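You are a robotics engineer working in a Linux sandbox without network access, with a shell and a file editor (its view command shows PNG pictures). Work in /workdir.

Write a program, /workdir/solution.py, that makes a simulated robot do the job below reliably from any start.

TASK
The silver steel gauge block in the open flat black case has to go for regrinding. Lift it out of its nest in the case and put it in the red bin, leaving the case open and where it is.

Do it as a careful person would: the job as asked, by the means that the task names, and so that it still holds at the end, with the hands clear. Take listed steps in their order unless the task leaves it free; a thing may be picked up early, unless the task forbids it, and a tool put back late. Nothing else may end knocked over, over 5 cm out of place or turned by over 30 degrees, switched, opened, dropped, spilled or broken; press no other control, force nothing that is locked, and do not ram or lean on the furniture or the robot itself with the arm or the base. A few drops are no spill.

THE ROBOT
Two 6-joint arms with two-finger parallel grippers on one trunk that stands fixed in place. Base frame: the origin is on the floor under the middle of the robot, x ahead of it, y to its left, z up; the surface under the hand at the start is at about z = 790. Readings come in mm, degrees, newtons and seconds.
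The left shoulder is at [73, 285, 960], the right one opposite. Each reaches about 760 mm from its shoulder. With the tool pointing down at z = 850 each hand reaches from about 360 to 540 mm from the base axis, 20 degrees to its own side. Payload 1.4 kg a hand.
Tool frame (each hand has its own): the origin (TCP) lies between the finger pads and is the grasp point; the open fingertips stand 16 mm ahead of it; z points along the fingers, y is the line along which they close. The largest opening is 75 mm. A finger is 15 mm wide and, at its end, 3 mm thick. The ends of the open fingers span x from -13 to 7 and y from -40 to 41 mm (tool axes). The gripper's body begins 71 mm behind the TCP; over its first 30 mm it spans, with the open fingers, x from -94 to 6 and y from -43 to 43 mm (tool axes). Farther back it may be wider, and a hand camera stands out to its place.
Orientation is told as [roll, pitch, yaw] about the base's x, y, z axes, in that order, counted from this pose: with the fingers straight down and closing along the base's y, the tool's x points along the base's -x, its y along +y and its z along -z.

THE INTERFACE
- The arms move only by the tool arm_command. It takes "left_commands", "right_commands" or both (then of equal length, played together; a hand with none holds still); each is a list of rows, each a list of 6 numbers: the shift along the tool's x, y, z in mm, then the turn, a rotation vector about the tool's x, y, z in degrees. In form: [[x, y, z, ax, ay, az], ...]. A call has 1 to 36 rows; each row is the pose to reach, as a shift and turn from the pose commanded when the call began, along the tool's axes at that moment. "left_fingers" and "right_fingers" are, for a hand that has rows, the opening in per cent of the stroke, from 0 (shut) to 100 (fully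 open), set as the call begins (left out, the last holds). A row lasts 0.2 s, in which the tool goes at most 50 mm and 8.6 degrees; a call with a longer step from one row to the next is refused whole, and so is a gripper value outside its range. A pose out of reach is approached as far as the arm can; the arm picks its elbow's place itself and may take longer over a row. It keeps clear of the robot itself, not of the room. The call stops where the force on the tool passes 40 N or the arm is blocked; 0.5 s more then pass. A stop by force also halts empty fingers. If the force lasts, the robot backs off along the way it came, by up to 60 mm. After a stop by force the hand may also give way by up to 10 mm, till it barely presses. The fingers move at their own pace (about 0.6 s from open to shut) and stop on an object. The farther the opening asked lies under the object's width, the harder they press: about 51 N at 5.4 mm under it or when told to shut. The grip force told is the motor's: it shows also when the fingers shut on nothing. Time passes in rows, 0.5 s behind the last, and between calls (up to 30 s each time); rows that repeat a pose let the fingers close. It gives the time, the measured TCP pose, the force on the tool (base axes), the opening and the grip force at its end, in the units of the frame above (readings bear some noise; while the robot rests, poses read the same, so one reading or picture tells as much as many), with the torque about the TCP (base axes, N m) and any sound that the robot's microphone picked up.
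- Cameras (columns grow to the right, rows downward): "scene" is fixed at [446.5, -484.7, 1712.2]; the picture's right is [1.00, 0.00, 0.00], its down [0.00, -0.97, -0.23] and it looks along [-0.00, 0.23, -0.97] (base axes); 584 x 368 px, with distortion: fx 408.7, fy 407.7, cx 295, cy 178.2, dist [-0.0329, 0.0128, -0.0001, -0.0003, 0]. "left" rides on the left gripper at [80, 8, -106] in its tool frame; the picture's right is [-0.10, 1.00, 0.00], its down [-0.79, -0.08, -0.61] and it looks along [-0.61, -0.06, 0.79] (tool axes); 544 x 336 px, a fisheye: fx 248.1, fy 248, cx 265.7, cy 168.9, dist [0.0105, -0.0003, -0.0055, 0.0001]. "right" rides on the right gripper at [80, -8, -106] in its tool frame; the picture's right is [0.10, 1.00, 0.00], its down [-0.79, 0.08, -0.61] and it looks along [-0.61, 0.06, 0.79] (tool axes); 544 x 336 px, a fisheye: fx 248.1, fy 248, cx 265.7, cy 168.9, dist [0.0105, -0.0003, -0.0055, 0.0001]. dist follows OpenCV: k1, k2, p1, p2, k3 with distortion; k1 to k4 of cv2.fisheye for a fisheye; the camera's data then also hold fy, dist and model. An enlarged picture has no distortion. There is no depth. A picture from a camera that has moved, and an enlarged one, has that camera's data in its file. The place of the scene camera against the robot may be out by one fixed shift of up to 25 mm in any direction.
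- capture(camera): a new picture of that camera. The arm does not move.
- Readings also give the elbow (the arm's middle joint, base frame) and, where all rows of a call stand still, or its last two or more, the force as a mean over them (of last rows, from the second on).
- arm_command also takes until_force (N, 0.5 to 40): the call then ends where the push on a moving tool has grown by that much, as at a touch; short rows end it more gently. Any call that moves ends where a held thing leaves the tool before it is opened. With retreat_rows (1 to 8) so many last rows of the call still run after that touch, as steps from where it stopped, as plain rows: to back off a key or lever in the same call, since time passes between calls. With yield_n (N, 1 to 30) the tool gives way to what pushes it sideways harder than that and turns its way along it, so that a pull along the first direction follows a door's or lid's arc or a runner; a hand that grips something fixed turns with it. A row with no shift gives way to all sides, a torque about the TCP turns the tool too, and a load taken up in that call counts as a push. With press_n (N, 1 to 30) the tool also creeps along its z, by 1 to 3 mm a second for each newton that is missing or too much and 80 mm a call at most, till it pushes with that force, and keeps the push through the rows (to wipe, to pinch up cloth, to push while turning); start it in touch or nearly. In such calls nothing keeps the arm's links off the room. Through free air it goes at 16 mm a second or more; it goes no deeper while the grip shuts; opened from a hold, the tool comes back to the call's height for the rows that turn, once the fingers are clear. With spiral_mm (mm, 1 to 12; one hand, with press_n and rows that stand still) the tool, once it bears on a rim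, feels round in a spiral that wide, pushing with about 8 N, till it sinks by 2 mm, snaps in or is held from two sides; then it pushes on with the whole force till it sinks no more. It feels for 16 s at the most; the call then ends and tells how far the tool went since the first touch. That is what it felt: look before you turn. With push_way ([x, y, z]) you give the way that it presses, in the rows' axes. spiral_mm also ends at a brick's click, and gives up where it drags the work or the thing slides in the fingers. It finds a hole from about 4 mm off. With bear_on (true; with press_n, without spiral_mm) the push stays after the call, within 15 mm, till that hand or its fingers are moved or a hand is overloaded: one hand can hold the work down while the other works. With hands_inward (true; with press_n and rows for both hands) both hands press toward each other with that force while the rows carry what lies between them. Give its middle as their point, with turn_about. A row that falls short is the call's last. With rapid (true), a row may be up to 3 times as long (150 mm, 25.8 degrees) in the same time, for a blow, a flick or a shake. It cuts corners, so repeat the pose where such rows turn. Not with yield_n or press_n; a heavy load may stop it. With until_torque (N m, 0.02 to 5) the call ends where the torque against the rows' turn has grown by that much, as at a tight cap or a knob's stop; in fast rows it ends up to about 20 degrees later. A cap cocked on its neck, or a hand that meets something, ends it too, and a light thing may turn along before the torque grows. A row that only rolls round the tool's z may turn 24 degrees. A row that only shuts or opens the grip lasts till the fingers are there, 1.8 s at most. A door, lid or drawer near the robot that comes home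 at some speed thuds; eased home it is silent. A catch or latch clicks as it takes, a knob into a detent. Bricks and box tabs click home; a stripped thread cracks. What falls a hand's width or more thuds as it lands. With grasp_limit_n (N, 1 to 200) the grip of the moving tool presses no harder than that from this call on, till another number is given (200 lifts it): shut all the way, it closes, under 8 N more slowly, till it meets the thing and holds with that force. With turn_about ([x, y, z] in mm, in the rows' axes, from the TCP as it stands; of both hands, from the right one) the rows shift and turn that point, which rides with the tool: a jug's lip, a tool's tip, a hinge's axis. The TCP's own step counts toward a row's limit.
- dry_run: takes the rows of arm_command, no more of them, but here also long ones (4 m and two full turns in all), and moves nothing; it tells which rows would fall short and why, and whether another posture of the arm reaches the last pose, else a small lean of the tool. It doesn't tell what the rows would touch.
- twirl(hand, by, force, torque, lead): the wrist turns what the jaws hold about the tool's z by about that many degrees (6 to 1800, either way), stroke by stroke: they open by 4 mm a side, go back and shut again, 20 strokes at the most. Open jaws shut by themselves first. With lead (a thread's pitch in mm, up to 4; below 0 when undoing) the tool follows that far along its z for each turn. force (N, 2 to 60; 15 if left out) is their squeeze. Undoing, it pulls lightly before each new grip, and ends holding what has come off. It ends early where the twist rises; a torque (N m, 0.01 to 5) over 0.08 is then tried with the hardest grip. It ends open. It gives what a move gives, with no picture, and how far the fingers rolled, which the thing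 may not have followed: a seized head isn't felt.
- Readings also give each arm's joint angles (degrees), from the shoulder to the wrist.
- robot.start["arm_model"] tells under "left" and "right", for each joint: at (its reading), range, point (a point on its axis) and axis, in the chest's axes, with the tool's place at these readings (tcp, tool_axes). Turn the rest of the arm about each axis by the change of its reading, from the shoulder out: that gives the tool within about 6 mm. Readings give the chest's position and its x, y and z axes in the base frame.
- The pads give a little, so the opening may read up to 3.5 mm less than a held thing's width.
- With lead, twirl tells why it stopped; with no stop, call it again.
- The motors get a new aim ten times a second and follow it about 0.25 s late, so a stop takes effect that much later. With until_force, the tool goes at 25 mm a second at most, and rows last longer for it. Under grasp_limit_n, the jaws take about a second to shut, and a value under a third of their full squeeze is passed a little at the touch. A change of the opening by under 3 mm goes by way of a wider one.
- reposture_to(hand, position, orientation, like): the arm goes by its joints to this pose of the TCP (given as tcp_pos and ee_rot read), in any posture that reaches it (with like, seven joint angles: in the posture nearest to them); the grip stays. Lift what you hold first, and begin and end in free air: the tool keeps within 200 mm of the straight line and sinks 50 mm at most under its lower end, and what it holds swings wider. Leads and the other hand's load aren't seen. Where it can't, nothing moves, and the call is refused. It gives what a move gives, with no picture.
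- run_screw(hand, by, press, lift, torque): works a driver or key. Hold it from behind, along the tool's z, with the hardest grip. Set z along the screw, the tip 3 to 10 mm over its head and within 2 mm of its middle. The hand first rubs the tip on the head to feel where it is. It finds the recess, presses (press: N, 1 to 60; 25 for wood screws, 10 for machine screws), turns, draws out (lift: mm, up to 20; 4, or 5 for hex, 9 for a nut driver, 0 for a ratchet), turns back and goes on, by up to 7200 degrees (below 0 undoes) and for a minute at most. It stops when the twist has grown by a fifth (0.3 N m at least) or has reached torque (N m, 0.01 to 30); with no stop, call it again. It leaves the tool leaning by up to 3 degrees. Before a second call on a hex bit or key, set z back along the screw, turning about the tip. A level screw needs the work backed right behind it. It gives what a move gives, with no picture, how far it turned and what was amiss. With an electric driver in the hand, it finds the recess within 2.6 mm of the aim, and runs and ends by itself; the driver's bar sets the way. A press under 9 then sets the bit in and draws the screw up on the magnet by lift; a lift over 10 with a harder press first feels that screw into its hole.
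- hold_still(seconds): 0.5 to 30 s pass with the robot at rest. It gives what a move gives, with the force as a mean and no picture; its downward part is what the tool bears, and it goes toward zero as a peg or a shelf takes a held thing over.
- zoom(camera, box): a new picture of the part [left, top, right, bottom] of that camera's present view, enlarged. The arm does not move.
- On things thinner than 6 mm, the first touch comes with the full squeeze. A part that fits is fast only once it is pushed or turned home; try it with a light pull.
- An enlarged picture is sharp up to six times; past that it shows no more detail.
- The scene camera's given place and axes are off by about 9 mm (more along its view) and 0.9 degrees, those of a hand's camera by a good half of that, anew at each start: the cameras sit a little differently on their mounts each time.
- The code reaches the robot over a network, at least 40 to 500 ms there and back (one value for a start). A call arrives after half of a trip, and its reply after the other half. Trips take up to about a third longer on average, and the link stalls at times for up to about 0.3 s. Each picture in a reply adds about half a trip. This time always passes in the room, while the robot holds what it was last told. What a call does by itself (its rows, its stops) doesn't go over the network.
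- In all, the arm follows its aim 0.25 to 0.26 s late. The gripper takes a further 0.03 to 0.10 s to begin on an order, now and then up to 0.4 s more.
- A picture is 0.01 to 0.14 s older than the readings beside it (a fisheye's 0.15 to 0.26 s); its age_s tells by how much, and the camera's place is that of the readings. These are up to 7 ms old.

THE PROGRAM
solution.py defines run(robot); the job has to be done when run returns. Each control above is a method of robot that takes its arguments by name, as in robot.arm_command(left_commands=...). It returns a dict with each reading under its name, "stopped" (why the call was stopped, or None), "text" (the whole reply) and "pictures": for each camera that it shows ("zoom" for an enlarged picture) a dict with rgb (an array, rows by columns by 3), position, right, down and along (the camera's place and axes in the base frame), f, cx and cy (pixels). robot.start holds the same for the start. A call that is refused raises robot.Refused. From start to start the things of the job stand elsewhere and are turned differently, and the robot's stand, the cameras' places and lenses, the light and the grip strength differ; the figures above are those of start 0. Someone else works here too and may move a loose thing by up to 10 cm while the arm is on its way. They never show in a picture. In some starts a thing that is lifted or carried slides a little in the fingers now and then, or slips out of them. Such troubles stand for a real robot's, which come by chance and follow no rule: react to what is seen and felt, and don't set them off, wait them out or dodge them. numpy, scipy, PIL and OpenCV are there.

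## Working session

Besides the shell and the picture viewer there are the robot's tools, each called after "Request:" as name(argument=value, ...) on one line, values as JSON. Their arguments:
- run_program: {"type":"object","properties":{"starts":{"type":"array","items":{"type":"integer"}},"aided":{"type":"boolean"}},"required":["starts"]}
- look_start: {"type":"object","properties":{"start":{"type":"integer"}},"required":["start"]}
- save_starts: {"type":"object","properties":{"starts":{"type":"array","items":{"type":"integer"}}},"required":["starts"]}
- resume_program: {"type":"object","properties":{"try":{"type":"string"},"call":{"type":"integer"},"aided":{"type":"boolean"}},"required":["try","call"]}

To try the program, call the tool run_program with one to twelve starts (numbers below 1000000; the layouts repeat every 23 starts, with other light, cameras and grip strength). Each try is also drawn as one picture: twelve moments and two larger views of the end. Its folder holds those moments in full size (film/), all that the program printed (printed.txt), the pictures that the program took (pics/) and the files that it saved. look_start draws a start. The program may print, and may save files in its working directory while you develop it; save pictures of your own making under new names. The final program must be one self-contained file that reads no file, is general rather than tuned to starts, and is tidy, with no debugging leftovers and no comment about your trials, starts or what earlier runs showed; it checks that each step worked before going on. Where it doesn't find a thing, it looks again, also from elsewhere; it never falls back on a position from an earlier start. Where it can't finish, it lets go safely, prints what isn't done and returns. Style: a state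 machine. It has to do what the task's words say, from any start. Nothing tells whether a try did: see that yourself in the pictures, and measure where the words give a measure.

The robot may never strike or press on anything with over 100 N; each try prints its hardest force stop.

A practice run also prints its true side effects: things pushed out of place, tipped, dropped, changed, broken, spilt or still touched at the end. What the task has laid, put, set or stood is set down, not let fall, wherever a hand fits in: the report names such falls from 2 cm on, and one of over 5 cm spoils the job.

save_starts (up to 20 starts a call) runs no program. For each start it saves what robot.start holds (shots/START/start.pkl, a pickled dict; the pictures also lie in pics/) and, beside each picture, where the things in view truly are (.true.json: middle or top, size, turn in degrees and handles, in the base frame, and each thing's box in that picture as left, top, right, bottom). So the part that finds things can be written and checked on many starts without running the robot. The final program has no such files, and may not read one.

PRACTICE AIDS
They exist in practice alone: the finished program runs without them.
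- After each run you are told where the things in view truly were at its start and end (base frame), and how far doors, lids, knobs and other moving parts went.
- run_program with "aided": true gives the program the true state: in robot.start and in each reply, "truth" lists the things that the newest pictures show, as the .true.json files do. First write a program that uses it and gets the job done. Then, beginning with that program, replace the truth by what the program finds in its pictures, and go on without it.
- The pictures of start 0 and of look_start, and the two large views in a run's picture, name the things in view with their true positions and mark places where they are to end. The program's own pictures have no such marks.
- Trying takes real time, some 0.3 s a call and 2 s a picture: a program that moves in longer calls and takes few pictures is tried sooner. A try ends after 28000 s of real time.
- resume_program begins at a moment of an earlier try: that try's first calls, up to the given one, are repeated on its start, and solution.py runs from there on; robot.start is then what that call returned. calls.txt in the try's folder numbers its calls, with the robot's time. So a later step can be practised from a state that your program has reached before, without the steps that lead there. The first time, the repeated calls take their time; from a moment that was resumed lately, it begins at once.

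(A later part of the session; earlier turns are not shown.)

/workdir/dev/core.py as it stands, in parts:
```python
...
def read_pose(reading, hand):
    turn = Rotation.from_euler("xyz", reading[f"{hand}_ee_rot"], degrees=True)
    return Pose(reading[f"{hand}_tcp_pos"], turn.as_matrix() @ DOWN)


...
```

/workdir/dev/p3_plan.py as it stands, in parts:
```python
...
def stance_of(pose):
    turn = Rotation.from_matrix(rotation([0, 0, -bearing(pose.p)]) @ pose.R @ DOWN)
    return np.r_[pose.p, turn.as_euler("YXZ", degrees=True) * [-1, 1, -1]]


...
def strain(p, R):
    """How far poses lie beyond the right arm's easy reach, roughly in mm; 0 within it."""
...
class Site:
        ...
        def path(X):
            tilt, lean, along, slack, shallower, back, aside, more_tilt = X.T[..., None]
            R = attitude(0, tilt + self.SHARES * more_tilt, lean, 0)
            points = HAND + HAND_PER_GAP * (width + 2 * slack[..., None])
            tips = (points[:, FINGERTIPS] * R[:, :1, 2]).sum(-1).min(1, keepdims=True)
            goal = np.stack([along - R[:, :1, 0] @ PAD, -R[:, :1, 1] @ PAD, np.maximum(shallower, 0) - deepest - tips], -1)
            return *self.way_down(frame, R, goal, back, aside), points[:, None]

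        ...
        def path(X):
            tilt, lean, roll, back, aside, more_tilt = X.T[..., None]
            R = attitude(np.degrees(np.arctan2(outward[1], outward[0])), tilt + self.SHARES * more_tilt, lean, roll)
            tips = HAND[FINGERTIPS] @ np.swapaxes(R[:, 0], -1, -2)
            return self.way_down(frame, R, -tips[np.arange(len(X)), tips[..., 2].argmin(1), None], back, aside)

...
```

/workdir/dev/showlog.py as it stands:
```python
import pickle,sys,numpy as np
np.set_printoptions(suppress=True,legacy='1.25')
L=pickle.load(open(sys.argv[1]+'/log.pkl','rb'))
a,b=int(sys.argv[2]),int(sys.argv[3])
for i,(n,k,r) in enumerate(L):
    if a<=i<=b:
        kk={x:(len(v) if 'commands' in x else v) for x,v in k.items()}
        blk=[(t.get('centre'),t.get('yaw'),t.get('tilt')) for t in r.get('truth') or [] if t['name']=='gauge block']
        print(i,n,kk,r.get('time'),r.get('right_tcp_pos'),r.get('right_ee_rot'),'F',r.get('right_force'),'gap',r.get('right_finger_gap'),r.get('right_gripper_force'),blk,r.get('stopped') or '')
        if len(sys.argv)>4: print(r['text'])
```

Request:
run_program(starts=[41,46,47,48,49,50], aided=true)

```text
start 41: the program ran to its end; ended at 200 s after 136 calls; force stops 0; side effects: none; picture: runs/022_start41/film.png
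truly, at the start (base frame, mm): gauge block middle [650.0, -118.0, 798.0], turned -90.0 degrees; rework bin top [556.0, -403.0, 794.0], turned -61.0 degrees; rework bin middle [556.0, -403.0, 852.0], turned -61.0 degrees; gauge case middle [650.0, -80.0, 796.0], turned -90.0 degrees; gauge case lid middle [712.0, -80.0, 846.0], turned to 110.0 degrees (shut 0.0, open 110.0)
truly, at the end (base frame, mm): gauge block middle [543.0, -412.0, 798.0], turned 118.0 degrees; rework bin top [556.0, -403.0, 794.0], turned -61.0 degrees; rework bin middle [556.0, -403.0, 852.0], turned -61.0 degrees
truly, parts that move: gauge case lid turns from 0 (shut) to 110 (open) degrees: 110 at the start, 110 to 110 on the way, 110 at the end; bit case lid turns from 0 (shut) to 110 (open) degrees: -0 at the start, -0 to -0 on the way, -0 at the end
clear_left_arm survey calibrate view_bin view_case view_block plan approach grip lift verify view_block plan approach drag view_block plan approach drag view_block plan approach grip lift enter_bin set_down check_case rest report
inject wall (0, -66)
the block has slipped out of the fingers
done: the gauge block lies in the red bin, and the case is open in its place

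start 46: the program ran to its end; ended at 115 s after 92 calls; force stops 0; side effects: none; picture: runs/022_start46/film.png
truly, at the start (base frame, mm): gauge block middle [550.0, -118.0, 798.0], turned -90.0 degrees; rework bin top [483.0, -463.0, 794.0], turned 24.0 degrees; rework bin middle [483.0, -463.0, 852.0], turned 24.0 degrees; gauge case middle [550.0, -80.0, 796.0], turned -90.0 degrees; gauge case lid middle [612.0, -80.0, 846.0], turned to 110.0 degrees (shut 0.0, open 110.0)
truly, at the end (base frame, mm): gauge block middle [506.0, -518.0, 798.0], turned -155.0 degrees; rework bin top [483.0, -463.0, 794.0], turned 24.0 degrees; rework bin middle [483.0, -463.0, 852.0], turned 24.0 degrees; gauge case middle [549.0, -85.0, 796.0], turned -89.0 degrees; gauge case lid middle [611.0, -84.0, 846.0], turned to 110.0 degrees (shut 0.0, open 110.0)
truly, parts that move: gauge case lid turns from 0 (shut) to 110 (open) degrees: 110 at the start, 110 to 110 on the way, 110 at the end; bit case lid turns from 0 (shut) to 110 (open) degrees: -0 at the start, -0 to -0 on the way, -0 at the end
clear_left_arm survey calibrate view_bin view_case view_block plan approach grip lift verify view_block plan approach grip lift enter_bin set_down check_case rest report
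inject wall (-20, -52)
the block has slipped out of the fingers
done: the gauge block lies in the red bin, and the case is open in its place

start 47: the program ran to its end; ended at 226 s after 220 calls; force stops 0; side effects: none; picture: runs/022_start47/film.png
truly, at the start (base frame, mm): gauge block middle [600.0, -118.0, 798.0], turned -90.0 degrees; rework bin top [634.0, -375.0, 794.0], turned -2.0 degrees; rework bin middle [634.0, -375.0, 852.0], turned -2.0 degrees; gauge case middle [600.0, -80.0, 796.0], turned -90.0 degrees; gauge case lid middle [662.0, -80.0, 846.0], turned to 110.0 degrees (shut 0.0, open 110.0); bit case middle [697.0, -79.0, 813.0], turned -86.0 degrees; bit case lid middle [701.0, -79.0, 805.0], turned to -0.0 degrees (shut 0.0, open 110.0)
truly, at the end (base frame, mm): gauge block middle [669.0, -383.0, 798.0], turned 161.0 degrees; rework bin top [634.0, -375.0, 794.0], turned -2.0 degrees; rework bin middle [634.0, -375.0, 852.0], turned -2.0 degrees; gauge case middle [607.0, -104.0, 796.0], turned -83.0 degrees
truly, parts that move: gauge case lid turns from 0 (shut) to 110 (open) degrees: 110 at the start, 110 to 110 on the way, 110 at the end; bit case lid turns from 0 (shut) to 110 (open) degrees: -0 at the start, -0 to -0 on the way, -0 at the end
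clear_left_arm survey calibrate view_bin view_case view_block plan approach view_block plan approach grip lift verify view_block plan approach drag view_block plan approach grip view_block plan approach drag view_block plan approach drag view_block plan approach grip lift enter_bin set_down check_case rest report
inject wall (0, -66)
the block has slipped out of the fingers
done: the gauge block lies in the red bin, and the case is open in its place

start 48: the program ran to its end; ended at 102 s after 87 calls; force stops 0; side effects: none; picture: runs/022_start48/film.png
truly, at the start (base frame, mm): gauge block middle [600.0, -168.0, 798.0], turned -90.0 degrees; rework bin top [516.0, -450.0, 794.0], turned -159.0 degrees; rework bin middle [516.0, -450.0, 852.0], turned -159.0 degrees; gauge case middle [600.0, -130.0, 796.0], turned -90.0 degrees; gauge case lid middle [662.0, -130.0, 846.0], turned to 110.0 degrees (shut 0.0, open 110.0)
truly, at the end (base frame, mm): gauge block middle [580.0, -165.0, 798.0], turned -93.0 degrees; rework bin top [516.0, -450.0, 794.0], turned -159.0 degrees; rework bin middle [516.0, -450.0, 852.0], turned -159.0 degrees; gauge case middle [603.0, -130.0, 796.0], turned -90.0 degrees
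truly, parts that move: gauge case lid turns from 0 (shut) to 110 (open) degrees: 110 at the start, 110 to 110 on the way, 110 at the end; bit case lid turns from 0 (shut) to 110 (open) degrees: -0 at the start, -0 to -0 on the way, -0 at the end
clear_left_arm survey calibrate view_bin view_case view_block plan approach grip lift verify view_block view_block plan approach grip lift put_back rest report
inject wall (-28, -30)
the block has slipped out of the fingers
not done: the block could not be lifted

start 49: the program ran to its end; ended at 243 s after 191 calls; force stops 0; side effects: none; picture: runs/022_start49/film.png
truly, at the start (base frame, mm): gauge block middle [600.0, -118.0, 798.0], turned -90.0 degrees; rework bin top [560.0, -332.0, 794.0], turned 27.0 degrees; rework bin middle [560.0, -332.0, 852.0], turned 27.0 degrees; gauge case middle [600.0, -80.0, 796.0], turned -90.0 degrees; gauge case lid middle [662.0, -80.0, 846.0], turned to 110.0 degrees (shut 0.0, open 110.0); bit case middle [697.0, -79.0, 813.0], turned -86.0 degrees; bit case lid middle [701.0, -79.0, 805.0], turned to -0.0 degrees (shut 0.0, open 110.0)
truly, at the end (base frame, mm): gauge block middle [598.0, -395.0, 798.0], turned 29.0 degrees; rework bin top [560.0, -332.0, 794.0], turned 27.0 degrees; rework bin middle [560.0, -332.0, 852.0], turned 27.0 degrees
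truly, parts that move: gauge case lid turns from 0 (shut) to 110 (open) degrees: 110 at the start, 110 to 110 on the way, 110 at the end; bit case lid turns from 0 (shut) to 110 (open) degrees: -0 at the start, -0 to -0 on the way, -0 at the end
clear_left_arm survey calibrate view_bin view_case view_block plan approach view_block plan approach grip lift verify view_block plan approach drag view_block plan approach drag view_block plan approach drag view_block plan approach grip lift enter_bin set_down verify check_case rest report
inject wall (15, -52)
the block has slipped out of the fingers
done: the gauge block lies in the red bin, and the case is open in its place

start 50: the program ran to its end; ended at 136 s after 109 calls; force stops 0; side effects: none; picture: runs/022_start50/film.png
truly, at the start (base frame, mm): gauge block middle [550.0, -118.0, 798.0], turned -90.0 degrees; rework bin top [442.0, -361.0, 794.0], turned 92.0 degrees; rework bin middle [442.0, -361.0, 852.0], turned 92.0 degrees; gauge case middle [550.0, -80.0, 796.0], turned -90.0 degrees; gauge case lid middle [612.0, -80.0, 846.0], turned to 110.0 degrees (shut 0.0, open 110.0)
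truly, at the end (base frame, mm): gauge block middle [419.0, -364.0, 798.0], turned -88.0 degrees; rework bin top [442.0, -361.0, 794.0], turned 92.0 degrees; rework bin middle [442.0, -361.0, 852.0], turned 92.0 degrees; gauge case middle [551.0, -80.0, 796.0], turned -90.0 degrees; gauge case lid middle [612.0, -80.0, 846.0], turned to 110.0 degrees (shut 0.0, open 110.0)
truly, parts that move: gauge case lid turns from 0 (shut) to 110 (open) degrees: 110 at the start, 110 to 110 on the way, 110 at the end; bit case lid turns from 0 (shut) to 110 (open) degrees: -0 at the start, -0 to -0 on the way, -0 at the end
clear_left_arm survey calibrate view_bin view_case view_block plan approach grip lift verify view_block plan approach grip view_block plan approach grip lift enter_bin set_down check_case rest report
inject wall (-20, 50)
the block has slipped out of the fingers
done: the gauge block lies in the red bin, and the case is open in its place
```

```bash
cd /workdir && f(){ echo "== $1"; sed -n '/^inject/,$p' runs/$1/log.txt | grep -E "TRUTH|CALL|grasp|press|  at |gap|  drag$|  grip$|  lift$|enter_bin|put_back" | sed 's/      //; s/TRUTH gauge //' | sed '/enter_bin/q' | cut -c1-170; }; f 022_start41; f 022_start47; f 022_start49; f 022_start48; f 022_start50
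```

```text
== 022_start41
block ([646.0, -140.0, 804.0], -85.0, 90)
block ([646.0, -141.0, 804.0], -24.0, 90)
grasp 44 2.2 19 [ 637. -141.  813.   32.   -8.   12.]
press 11 9.0 [ 638. -139.  822.   33.   -0.    0.] [ 7. 25. -0.]
  89.4 s  drag
block ([647.0, -140.0, 804.0], 104.0, 90)
block ([648.0, -140.0, 804.0], 52.0, 90)
block ([648.0, -140.0, 804.0], 88.0, 90)
block ([651.0, -135.0, 798.0], 87.0, 180)
block ([651.0, -135.0, 798.0], 88.0, 180)
CALL 67 None ['right hand out of reach, approached as far as the arm can: row 2 (row 2: the arm is stretched; short by 11.0 mm and 0.0 degrees)'] [643.9, -119.5, 822.3] 0
grasp 46 -1.0 18 [ 643. -138.  802.   33.  -11.   16.]
press 11 9.0 [ 644. -137.  811.   34.    0.    2.] [ 0. 26. -0.]
 118.9 s  drag
block ([654.0, -134.0, 798.0], 88.0, 180)
block ([657.0, -123.0, 798.0], 88.0, 180)
block ([657.0, -122.0, 798.0], 88.0, 180)
grasp 18 4.5 29 [ 648. -125.  802.   35.  -12.   16.]
 151.1 s  grip
case ([651.0, -80.0, 796.0], -90.0, 0)
at [-2.  -1.9 -1.3 -0.1  0.5 -0.2] [-0.8, -0.4, -1.1]
block ([657.0, -122.0, 799.0], 88.0, 180)
gap 18.7 20.0
 159.7 s  lift
block ([657.0, -122.0, 825.0], 88.0, 180)
 164.1 s  enter_bin
== 022_start47
block ([604.0, -144.0, 807.0], -84.0, 0)
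grasp 29 2.0 38 [ 605. -132.  824.   31.    0.    9.]
press 11 8.1 [ 607. -130.  832.   30.    1.    9.] [  0. -26.  -1.]
  87.4 s  drag
block ([605.0, -144.0, 807.0], -84.0, 7)
block ([604.0, -143.0, 805.0], -90.0, 58)
case ([600.0, -80.0, 796.0], -90.0, 0)
block ([603.0, -146.0, 805.0], -90.0, 64)
case ([599.0, -83.0, 796.0], -90.0, 0)
block ([603.0, -146.0, 805.0], -90.0, 72)
block ([604.0, -169.0, 805.0], -86.0, 72)
case ([596.0, -107.0, 796.0], -86.0, 0)
block ([604.0, -165.0, 804.0], -2.0, 90)
grasp 16 5.7 21 [ 603. -155.  818.   33.   -3.    8.]
 112.1 s  grip
block ([617.0, -163.0, 804.0], -67.0, 90)
case ([607.0, -105.0, 796.0], -83.0, 0)
block ([617.0, -163.0, 804.0], -72.0, 90)
block ([617.0, -163.0, 804.0], -15.0, 90)
grasp 38 0.2 9 [ 617. -154.  815.   35.   -2.    6.]
press 9 9.0 [ 618. -152.  833.   30.    1.    3.] [-4. 26.  1.]
 136.6 s  drag
block ([618.0, -162.0, 804.0], 85.0, 91)
block ([619.0, -162.0, 804.0], 87.0, 91)
block ([619.0, -162.0, 804.0], 88.0, 91)
block ([617.0, -158.0, 798.0], 103.0, 180)
grasp 37 0.1 20 [ 617. -150.  811.   34.    0.    1.]
press 10 9.0 [ 618. -148.  821.   34.    1.    5.] [-10.  24.   0.]
 160.1 s  drag
block ([619.0, -158.0, 798.0], 103.0, 180)
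block ([621.0, -157.0, 798.0], 103.0, 180)
block ([619.0, -145.0, 798.0], 103.0, 180)
block ([619.0, -144.0, 798.0], 103.0, 180)
grasp 15 5.2 30 [ 619. -135.  814.   38.   -0.    3.]
 185.6 s  grip
block ([620.0, -144.0, 798.0], 103.0, 180)
at [-1.8 -0.2 -1.8 -0.3  0.4 -0.2] [1.0, 1.2, 0.3]
block ([620.0, -145.0, 798.0], 103.0, 180)
case ([607.0, -104.0, 796.0], -83.0, 0)
gap 18.9 20.0
 191.8 s  lift
block ([619.0, -145.0, 822.0], 103.0, 180)
 195.7 s  enter_bin
== 022_start49
block ([614.0, -128.0, 804.0], -17.0, 90)
grasp 28 2.3 14 [ 605. -123.  805.   27.  -33.   46.]
press 11 9.0 [ 610. -128.  824.   30.   -1.  -14.] [-13.  23.  -0.]
 100.8 s  drag
block ([613.0, -128.0, 804.0], -122.0, 90)
block ([612.0, -129.0, 804.0], -89.0, 90)
block ([612.0, -130.0, 804.0], -96.0, 90)
block ([612.0, -130.0, 804.0], -75.0, 90)
block ([604.0, -130.0, 804.0], -130.0, 90)
case ([600.0, -76.0, 796.0], -91.0, 0)
block ([603.0, -130.0, 804.0], -128.0, 90)
block ([603.0, -131.0, 804.0], -21.0, 90)
grasp 29 2.2 15 [ 597. -129.  806.   31.  -33.   42.]
press 11 9.0 [ 602. -132.  824.   26.   -2.  -17.] [ 0. 26.  0.]
 130.3 s  drag
block ([603.0, -130.0, 804.0], 57.0, 93)
block ([604.0, -129.0, 805.0], 56.0, 102)
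block ([600.0, -126.0, 798.0], 62.0, 180)
grasp 27 2.1 24 [ 590. -123.  804.   25.  -25.   41.]
press 11 9.0 [ 598. -129.  814.   29.   -1.  -19.] [ 0. 26. -0.]
 158.2 s  drag
block ([601.0, -126.0, 798.0], 62.0, 180)
block ([606.0, -112.0, 798.0], 62.0, 180)
grasp 11 8.4 37 [ 600. -111.  804.   30.  -29.   39.]
 188.3 s  grip
case ([601.0, -76.0, 796.0], -91.0, 0)
block ([607.0, -112.0, 798.0], 62.0, 180)
case ([601.0, -76.0, 796.0], -90.0, 0)
at [-2.6 -0.8 -1.8  0.2  0.8  0.2] [2.0, 1.0, -0.2]
block ([607.0, -111.0, 799.0], 62.0, 180)
case ([603.0, -72.0, 796.0], -90.0, 0)
gap 18.6 20.0
 197.8 s  lift
block ([607.0, -110.0, 821.0], 62.0, 179)
 201.9 s  enter_bin
== 022_start48
block ([580.0, -162.0, 798.0], -91.0, 0)
grasp 5 9.0 38 [ 567. -172.  801.   16.   -6.   13.]
  70.7 s  grip
block ([582.0, -161.0, 798.0], -92.0, 0)
case ([603.0, -129.0, 796.0], -90.0, 0)
case ([603.0, -130.0, 796.0], -90.0, 0)
at [-3.7 -1.8 -3.9 -0.3  0.2 -0. ] [8.3, 1.8, 0.4]
block ([582.0, -163.0, 799.0], -92.0, 0)
gap 18.9 20.0
  78.1 s  lift
block ([588.0, -162.0, 824.0], -92.0, 2)
CALL 75 None ["right hand out of reach, approached as far as the arm can: row 6 (row 6: the arm can't take that pose from this posture; short by 29.0 mm and 1.0 degrees)"
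  81.6 s  put_back
CALL 77 None ["right hand out of reach, approached as far as the arm can: row 3 (row 3: the arm can't take that pose from this posture; short by 4.0 mm and 1.0 degrees)"]
block ([575.0, -161.0, 813.0], -92.0, 0)
block ([585.0, -162.0, 804.0], -92.0, 1)
block ([584.0, -163.0, 798.0], -92.0, 0)
block ([580.0, -164.0, 799.0], -92.0, 2)
block ([580.0, -165.0, 798.0], -93.0, 0)
== 022_start50
block ([532.0, -35.0, 798.0], -91.0, 0)
grasp 17 3.3 27 [533. -38. 808.  18. -12.  26.]
block ([540.0, -103.0, 798.0], -92.0, 0)
  71.7 s  grip
at [-1.  -1.5 -1.8  0.2  0.1  0.6] [0.3, 0.4, -0.2]
gap 0.0 20.0
grasp 6 9.1 38 [ 544. -107.  814.   22.  -11.   20.]
  99.3 s  grip
at [ 0.1 -0.4 -2.1 -0.2  0.1 -0. ] [-4.9, -1.9, 1.2]
block ([540.0, -105.0, 799.0], -92.0, 0)
gap 18.8 20.0
 104.7 s  lift
block ([541.0, -104.0, 822.0], -92.0, 0)
 108.6 s  enter_bin
```

```bash
cd /workdir && python3 dev/showlog.py runs/022_start48 56 78 | grep arm_c | cut -c1-200; python3 - <<'EOF'
import sys; sys.path.insert(0,'dev')
from lib import *
L=pickle.load(open('runs/022_start48/log.pkl','rb'))
print(L[75][2]['text'][:900]); print(L[75][2]['right_joint angles'],L[74][2]['right_joint angles'])
p=read_pose(L[75][2],'right'); print(stance_of(p),strain(p.p,p.R))
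for r in L[75][1]['right_commands']: print(r)
print([ (j['range']) for j in L[0][2]['arm_model']['right']['joints']] if 'joints' in L[0][2]['arm_model']['right'] else L[0][2]['arm_model']['right'].keys())
EOF
sed -n '/^inject/,$p' runs/022_start48/log.txt | head -40 | cut -c1-170
```

```text
57 arm_command {'right_commands': 5} 67.0 [561.0, -165.7, 918.6] [-2.5, -22.5, 0.8] F [-0.8, -0.3, 1.3] gap 38.1 0.0 [([580.0, -162.0, 798.0], -91.0, 0)] 
61 arm_command {'right_commands': 4} 68.9 [573.5, -168.1, 878.2] [-2.2, -18.9, 0.4] F [-9.7, -2.6, -0.4] gap 38.1 0.0 [([580.0, -162.0, 798.0], -91.0, 0)] 
65 arm_command {'right_commands': 4} 70.7 [581.0, -165.7, 837.4] [-2.1, -16.6, 0.4] F [5.4, 2.3, 1.3] gap 38.1 0.2 [([580.0, -162.0, 798.0], -91.0, 0)] 
68 arm_command {'right_commands': 6} 72.9 [586.7, -165.0, 810.0] [-2.1, -16.4, 0.3] F [10.5, 2.3, 4.0] gap 38.1 0.0 [([582.0, -161.0, 798.0], -92.0, 0)] 
69 arm_command {'right_commands': 3} 74.0 [584.1, -166.0, 808.2] [-2.1, -16.3, 0.3] F [-4.5, -0.9, 2.5] gap 38.1 0.1 [([582.0, -161.0, 798.0], -92.0, 0)] 
70 arm_command {'right_commands': 3} 75.2 [584.6, -165.6, 808.6] [-2.3, -15.7, 0.4] F [9.0, 2.8, 5.8] gap 38.1 0.1 [([582.0, -161.0, 798.0], -92.0, 0)] 
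71 arm_command {'right_commands': 3} 76.4 [584.7, -164.8, 808.2] [-2.3, -15.3, 0.4] F [8.3, 1.8, 0.4] gap 38.1 0.0 [([582.0, -161.0, 798.0], -92.0, 0)] 
73 arm_command {'right_commands': 4, 'right_fingers': 0.0} 78.1 [587.0, -163.8, 809.7] [-2.2, -16.2, 0.4] F [2.0, 0.5, 0.5] gap 18.9 50.4 [([582.0, -163.0, 799.0], -92.0, 0)] 
74 arm_command {'right_commands': 5} 79.7 [573.6, -168.3, 808.3] [-3.5, -12.1, 0.7] F [8.8, 2.8, -3.0] gap 18.9 50.4 [([588.0, -162.0, 824.0], -92.0, 2)] 
75 arm_command {'right_commands': 9} 81.6 [581.0, -164.0, 911.8] [-2.1, -20.6, 0.4] F [-5.1, -0.6, 0.4] gap 18.9 49.7 [([567.0, -165.0, 884.0], -92.0, 2)] 
76 arm_command {'right_commands': 5} 83.2 [559.0, -170.0, 978.7] [1.2, -31.7, -1.2] F [-12.3, -3.9, -4.8] gap 18.9 49.8 [([503.0, -183.0, 898.0], -92.0, 6)] 
77 arm_command {'right_commands': 5} 84.5 [567.4, -165.0, 952.5] [-2.3, -22.2, 0.7] F [-4.1, -2.6, -1.8] gap 18.9 49.9 [([550.0, -167.0, 907.0], -92.0, 2)] 
78 arm_command {'right_commands': 8} 86.7 [575.9, -164.9, 823.7] [-2.4, -15.6, 0.5] F [-5.2, -1.4, -0.7] gap 18.9 49.8 [([575.0, -161.0, 813.0], -92.0, 0)] 
time: 81.6
left_tcp_pos: [312.0, 357.4, 958.0]
left_ee_rot: [0.5, 0.8, 0.0]
left_force: [-0.5, -0.7, -0.1]
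left_ft_torque: [0.04, 0.01, 0.01]
left_finger_gap: 75.1
left_gripper_force: 0.0
left_joint angles: [-10.7, 7.2, 0.0, 102.0, 71.4, 90.6, -10.6]
left_elbow: [111.8, 310.3, 1222.1]
right_tcp_pos: [581.0, -164.0, 911.8]
right_ee_rot: [-2.1, -20.6, 0.4]
right_force: [-5.1, -0.6, 0.4]
right_ft_torque: [0.05, -0.06, 0.04]
right_finger_gap: 18.9
right_gripper_force: 49.7
right_joint angles: [15.7, 66.4, 0.0, 17.3, 77.0, 97.4, 14.4]
right_elbow: [312.1, -229.0, 1066.0]
right hand out of reach, approached as far as the arm can: row 6 (row 6: the arm can't take that pose from this posture; short by 29.0 mm and 1.0 degrees)
right joints allow a turn about the tool's z of: [10.0, -10.0]
chest position: [0.3, -0.0, 960.1]
chest axes: [[1.0, 0.0, 0.0], [0.0, 1.0, 0.0], [0.0, 0.0, 1.0]]
[15.7, 66.4, 0.0, 17.3, 77.0, 97.4, 14.4] [15.2, 76.1, 0.0, 21.1, 72.0, 96.4, 14.3]
[ 581.  -164.   911.8   19.5   -7.    13.4] 14.028963812260145
[4.952, -0.63, 5.662, 0.296, 1.018, -0.139]
[12.345, -1.665, 12.194, 0.769, 2.515, -0.365]
[-0.345, -0.566, -12.894, 0.199, -0.215, -0.095]
[-9.556, -0.376, -43.57, 0.0, -2.339, 0.0]
[-16.465, -0.648, -75.073, 0.0, -4.031, -0.001]
[-22.492, -0.885, -102.555, 0.0, -5.507, -0.0]
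[-26.756, -1.053, -121.993, 0.0, -6.55, -0.0]
[-28.373, -1.116, -129.366, 0.0, -6.946, 0.0]
[-28.373, -1.116, -129.366, 0.0, -6.946, 0.0]
dict_keys(['at', 'range', 'point', 'axis', 'slides', 'tcp', 'tool_axes'])
inject wall (-28, -30)
      TRUTH gauge block ([580.0, -162.0, 798.0], -91.0, 0)
the block has slipped out of the fingers
  40.0 s  verify
      scene blocks [((20.0, 9.0, 30.0), array([121.,  72.,  34.]), 0.26, 12), ((20.0, 9.0, 30.0), array([121.,  57.,  34.]), 0.22, 10), ((20.0, 9.0, 30.0), array([120.,  
  49.0 s  view_block
      sight [ 573. -167.  782.] bin None case [ 565.2 -147.   756. ]
      block (30.0, 20.0, 9.0) False (array([ 565.6, -167.7,  770.1]), 0.34, 28, array([-1.6,  3.3,  0. , -0.6,  0.2, -0.9]))
      block (20.0, 9.0, 30.0) False (array([ 543.8, -173.5,  792.8]), 0.52, 24, array([-1.9,  2.9, -1. , -0.1,  2.7,  2.1]))
      block (30.0, 9.0, 20.0) False (array([ 560.5, -174.9,  782.1]), 0.38, 24, array([  1. ,  -1.3,  -0. ,  -1. ,   0.6, -24.1]))
      block (20.0, 9.0, 30.0) False (array([ 621.5, -181.8,  785.7]), 0.46, 21, array([  1.1,   0.1,  -0.4,   1. ,   1.7, -16.6]))
  54.0 s  view_block
      sight [ 600. -137.  778.] bin None case [ 590.1 -140.7  776.6]
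      block (30.0, 20.0, 9.0) False (array([ 568.8, -171.9,  795.5]), 1.0, 82, array([-1.8,  0.1,  3.5, -0. ,  0.6, -1.5]))
  57.4 s  plan
      grasp 5 9.0 38 [ 567. -172.  801.   16.   -6.   13.]
      release 4 23.0 [ 490. -431.  802.    4.  -14.   49.]
  57.4 s  approach
      scene change 0
      case [ 3.  -1.2  0.4 -0.1  1.9 -0.4]
      block (30.0, 20.0, 9.0) True (array([ 573.2, -172.8,  794. ]), 0.98, 80, array([ 1.4,  0.2,  0.7,  0. , -0. ,  0.1]))
      scene change 0
      case [ 5.   3.5  2.4  0.2 -0.1  0.1]
      block (30.0, 20.0, 9.0) True (array([ 578. , -169.5,  797.1]), 1.0, 82, array([-0.2, -0. ,  0.8,  0. , -0.1,  0. ]))
      case [ 0.3  1.6 -3.  -0.5  0.6 -0.2]
      block (30.0, 20.0, 9.0) True (array([ 582.1, -167. ,  795.7]), 0.99, 81, array([ 3.7,  0.6,  1.2,  0.1, -0. ,  0.2]))
  70.7 s  grip
      near [-0.1 -0.5 -9.5]
      TRUTH gauge block ([582.0, -161.0, 798.0], -92.0, 0)
      TRUTH gauge case ([603.0, -129.0, 796.0], -90.0, 0)
      TRUTH gauge case ([603.0, -130.0, 796.0], -90.0, 0)
      at [-3.7 -1.8 -3.9 -0.3  0.2 -0. ] [8.3, 1.8, 0.4]
      TRUTH gauge block ([582.0, -163.0, 799.0], -92.0, 0)
      gap 18.9 20.0
  78.1 s  lift
      TRUTH gauge block ([588.0, -162.0, 824.0], -92.0, 2)
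      risen [ -9.8  -2.7 -19.9  -0.9   3.    0. ]
      CALL 75 None ["right hand out of reach, approached as far as the arm can: row 6 (row 6: the arm can't take that pose from this posture; short by 29.0 mm and 1.0 deg
  81.6 s  put_back
      CALL 77 None ["right hand out of reach, approached as far as the arm can: row 3 (row 3: the arm can't take that pose from this posture; short by 4.0 mm and 1.0 degr
```

```bash
cd /workdir && ls dev runs | head -120 && wc -l dev/p*.py && cat dev/build.sh
```

```text
dev:
a.png
build.sh
core.py
draft1.py
ed.py
grid.py
held.pkl
inject.py
kin0.py
lib.py
m0.png
m1.png
m2.png
m3.png
mkset.py
mont.py
p1_geom.py
p2_vision.py
p3_plan.py
p4_job.py
pics.py
plan0.py
probe_lib.py
set.pkl
showlog.py
t1.py
t10.py
t11.py
t12.py
t13.py
t14.py
t15.py
t16.py
t17.py
t2.py
t20.py
t21.py
t22.py
t23.py
t24.py
t3.py
t4.py
t5.py
t6.py
t7.py
t8.py
t9.py
v1
vis0.py
wrap.py
x_head.py

runs:
003_start0
004_start20
005_start13
005_start18
005_start21
005_start5
006_start1
006_start20
006_start5
006_start6
007_start0
007_start1
007_start5
008_start10
008_start2
008_start3
008_start4
008_start6
008_start7
008_start8
008_start9
009_start6
010_start8
011_start8
012_start6
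013_start6
014_start8
017_start11
017_start12
017_start23
018_start11
018_start12
018_start23
019_start12
019_start13
019_start14
019_start15
019_start16
019_start17
020_start24
020_start25
020_start26
020_start27
020_start28
020_start29
020_start30
020_start31
020_start32
020_start33
020_start34
020_start35
021_start25
021_start32
021_start36
021_start37
021_start38
021_start39
021_start40
021_start41
021_start42
021_start43
021_start44
021_start45
022_start41
022_start46
022_start47
  193 dev/p1_geom.py
  324 dev/p2_vision.py
  304 dev/p3_plan.py
  541 dev/p4_job.py
   11 dev/pics.py
   55 dev/plan0.py
   39 dev/probe_lib.py
 1467 total
#!/bin/bash
# build.sh log -> dev build with prints and logging; build.sh -> final build (lines marked DEV removed)
cd /workdir; cat dev/p1_geom.py dev/p2_vision.py dev/p3_plan.py dev/p4_job.py > dev/core.py
if [ "$1" = log ]; then cat dev/core.py dev/wrap.py $2 > solution.py; else grep -v '# DEV$' dev/core.py > solution.py; fi
python3 -c "import ast;ast.parse(open('solution.py').read())" && wc -l solution.py
```

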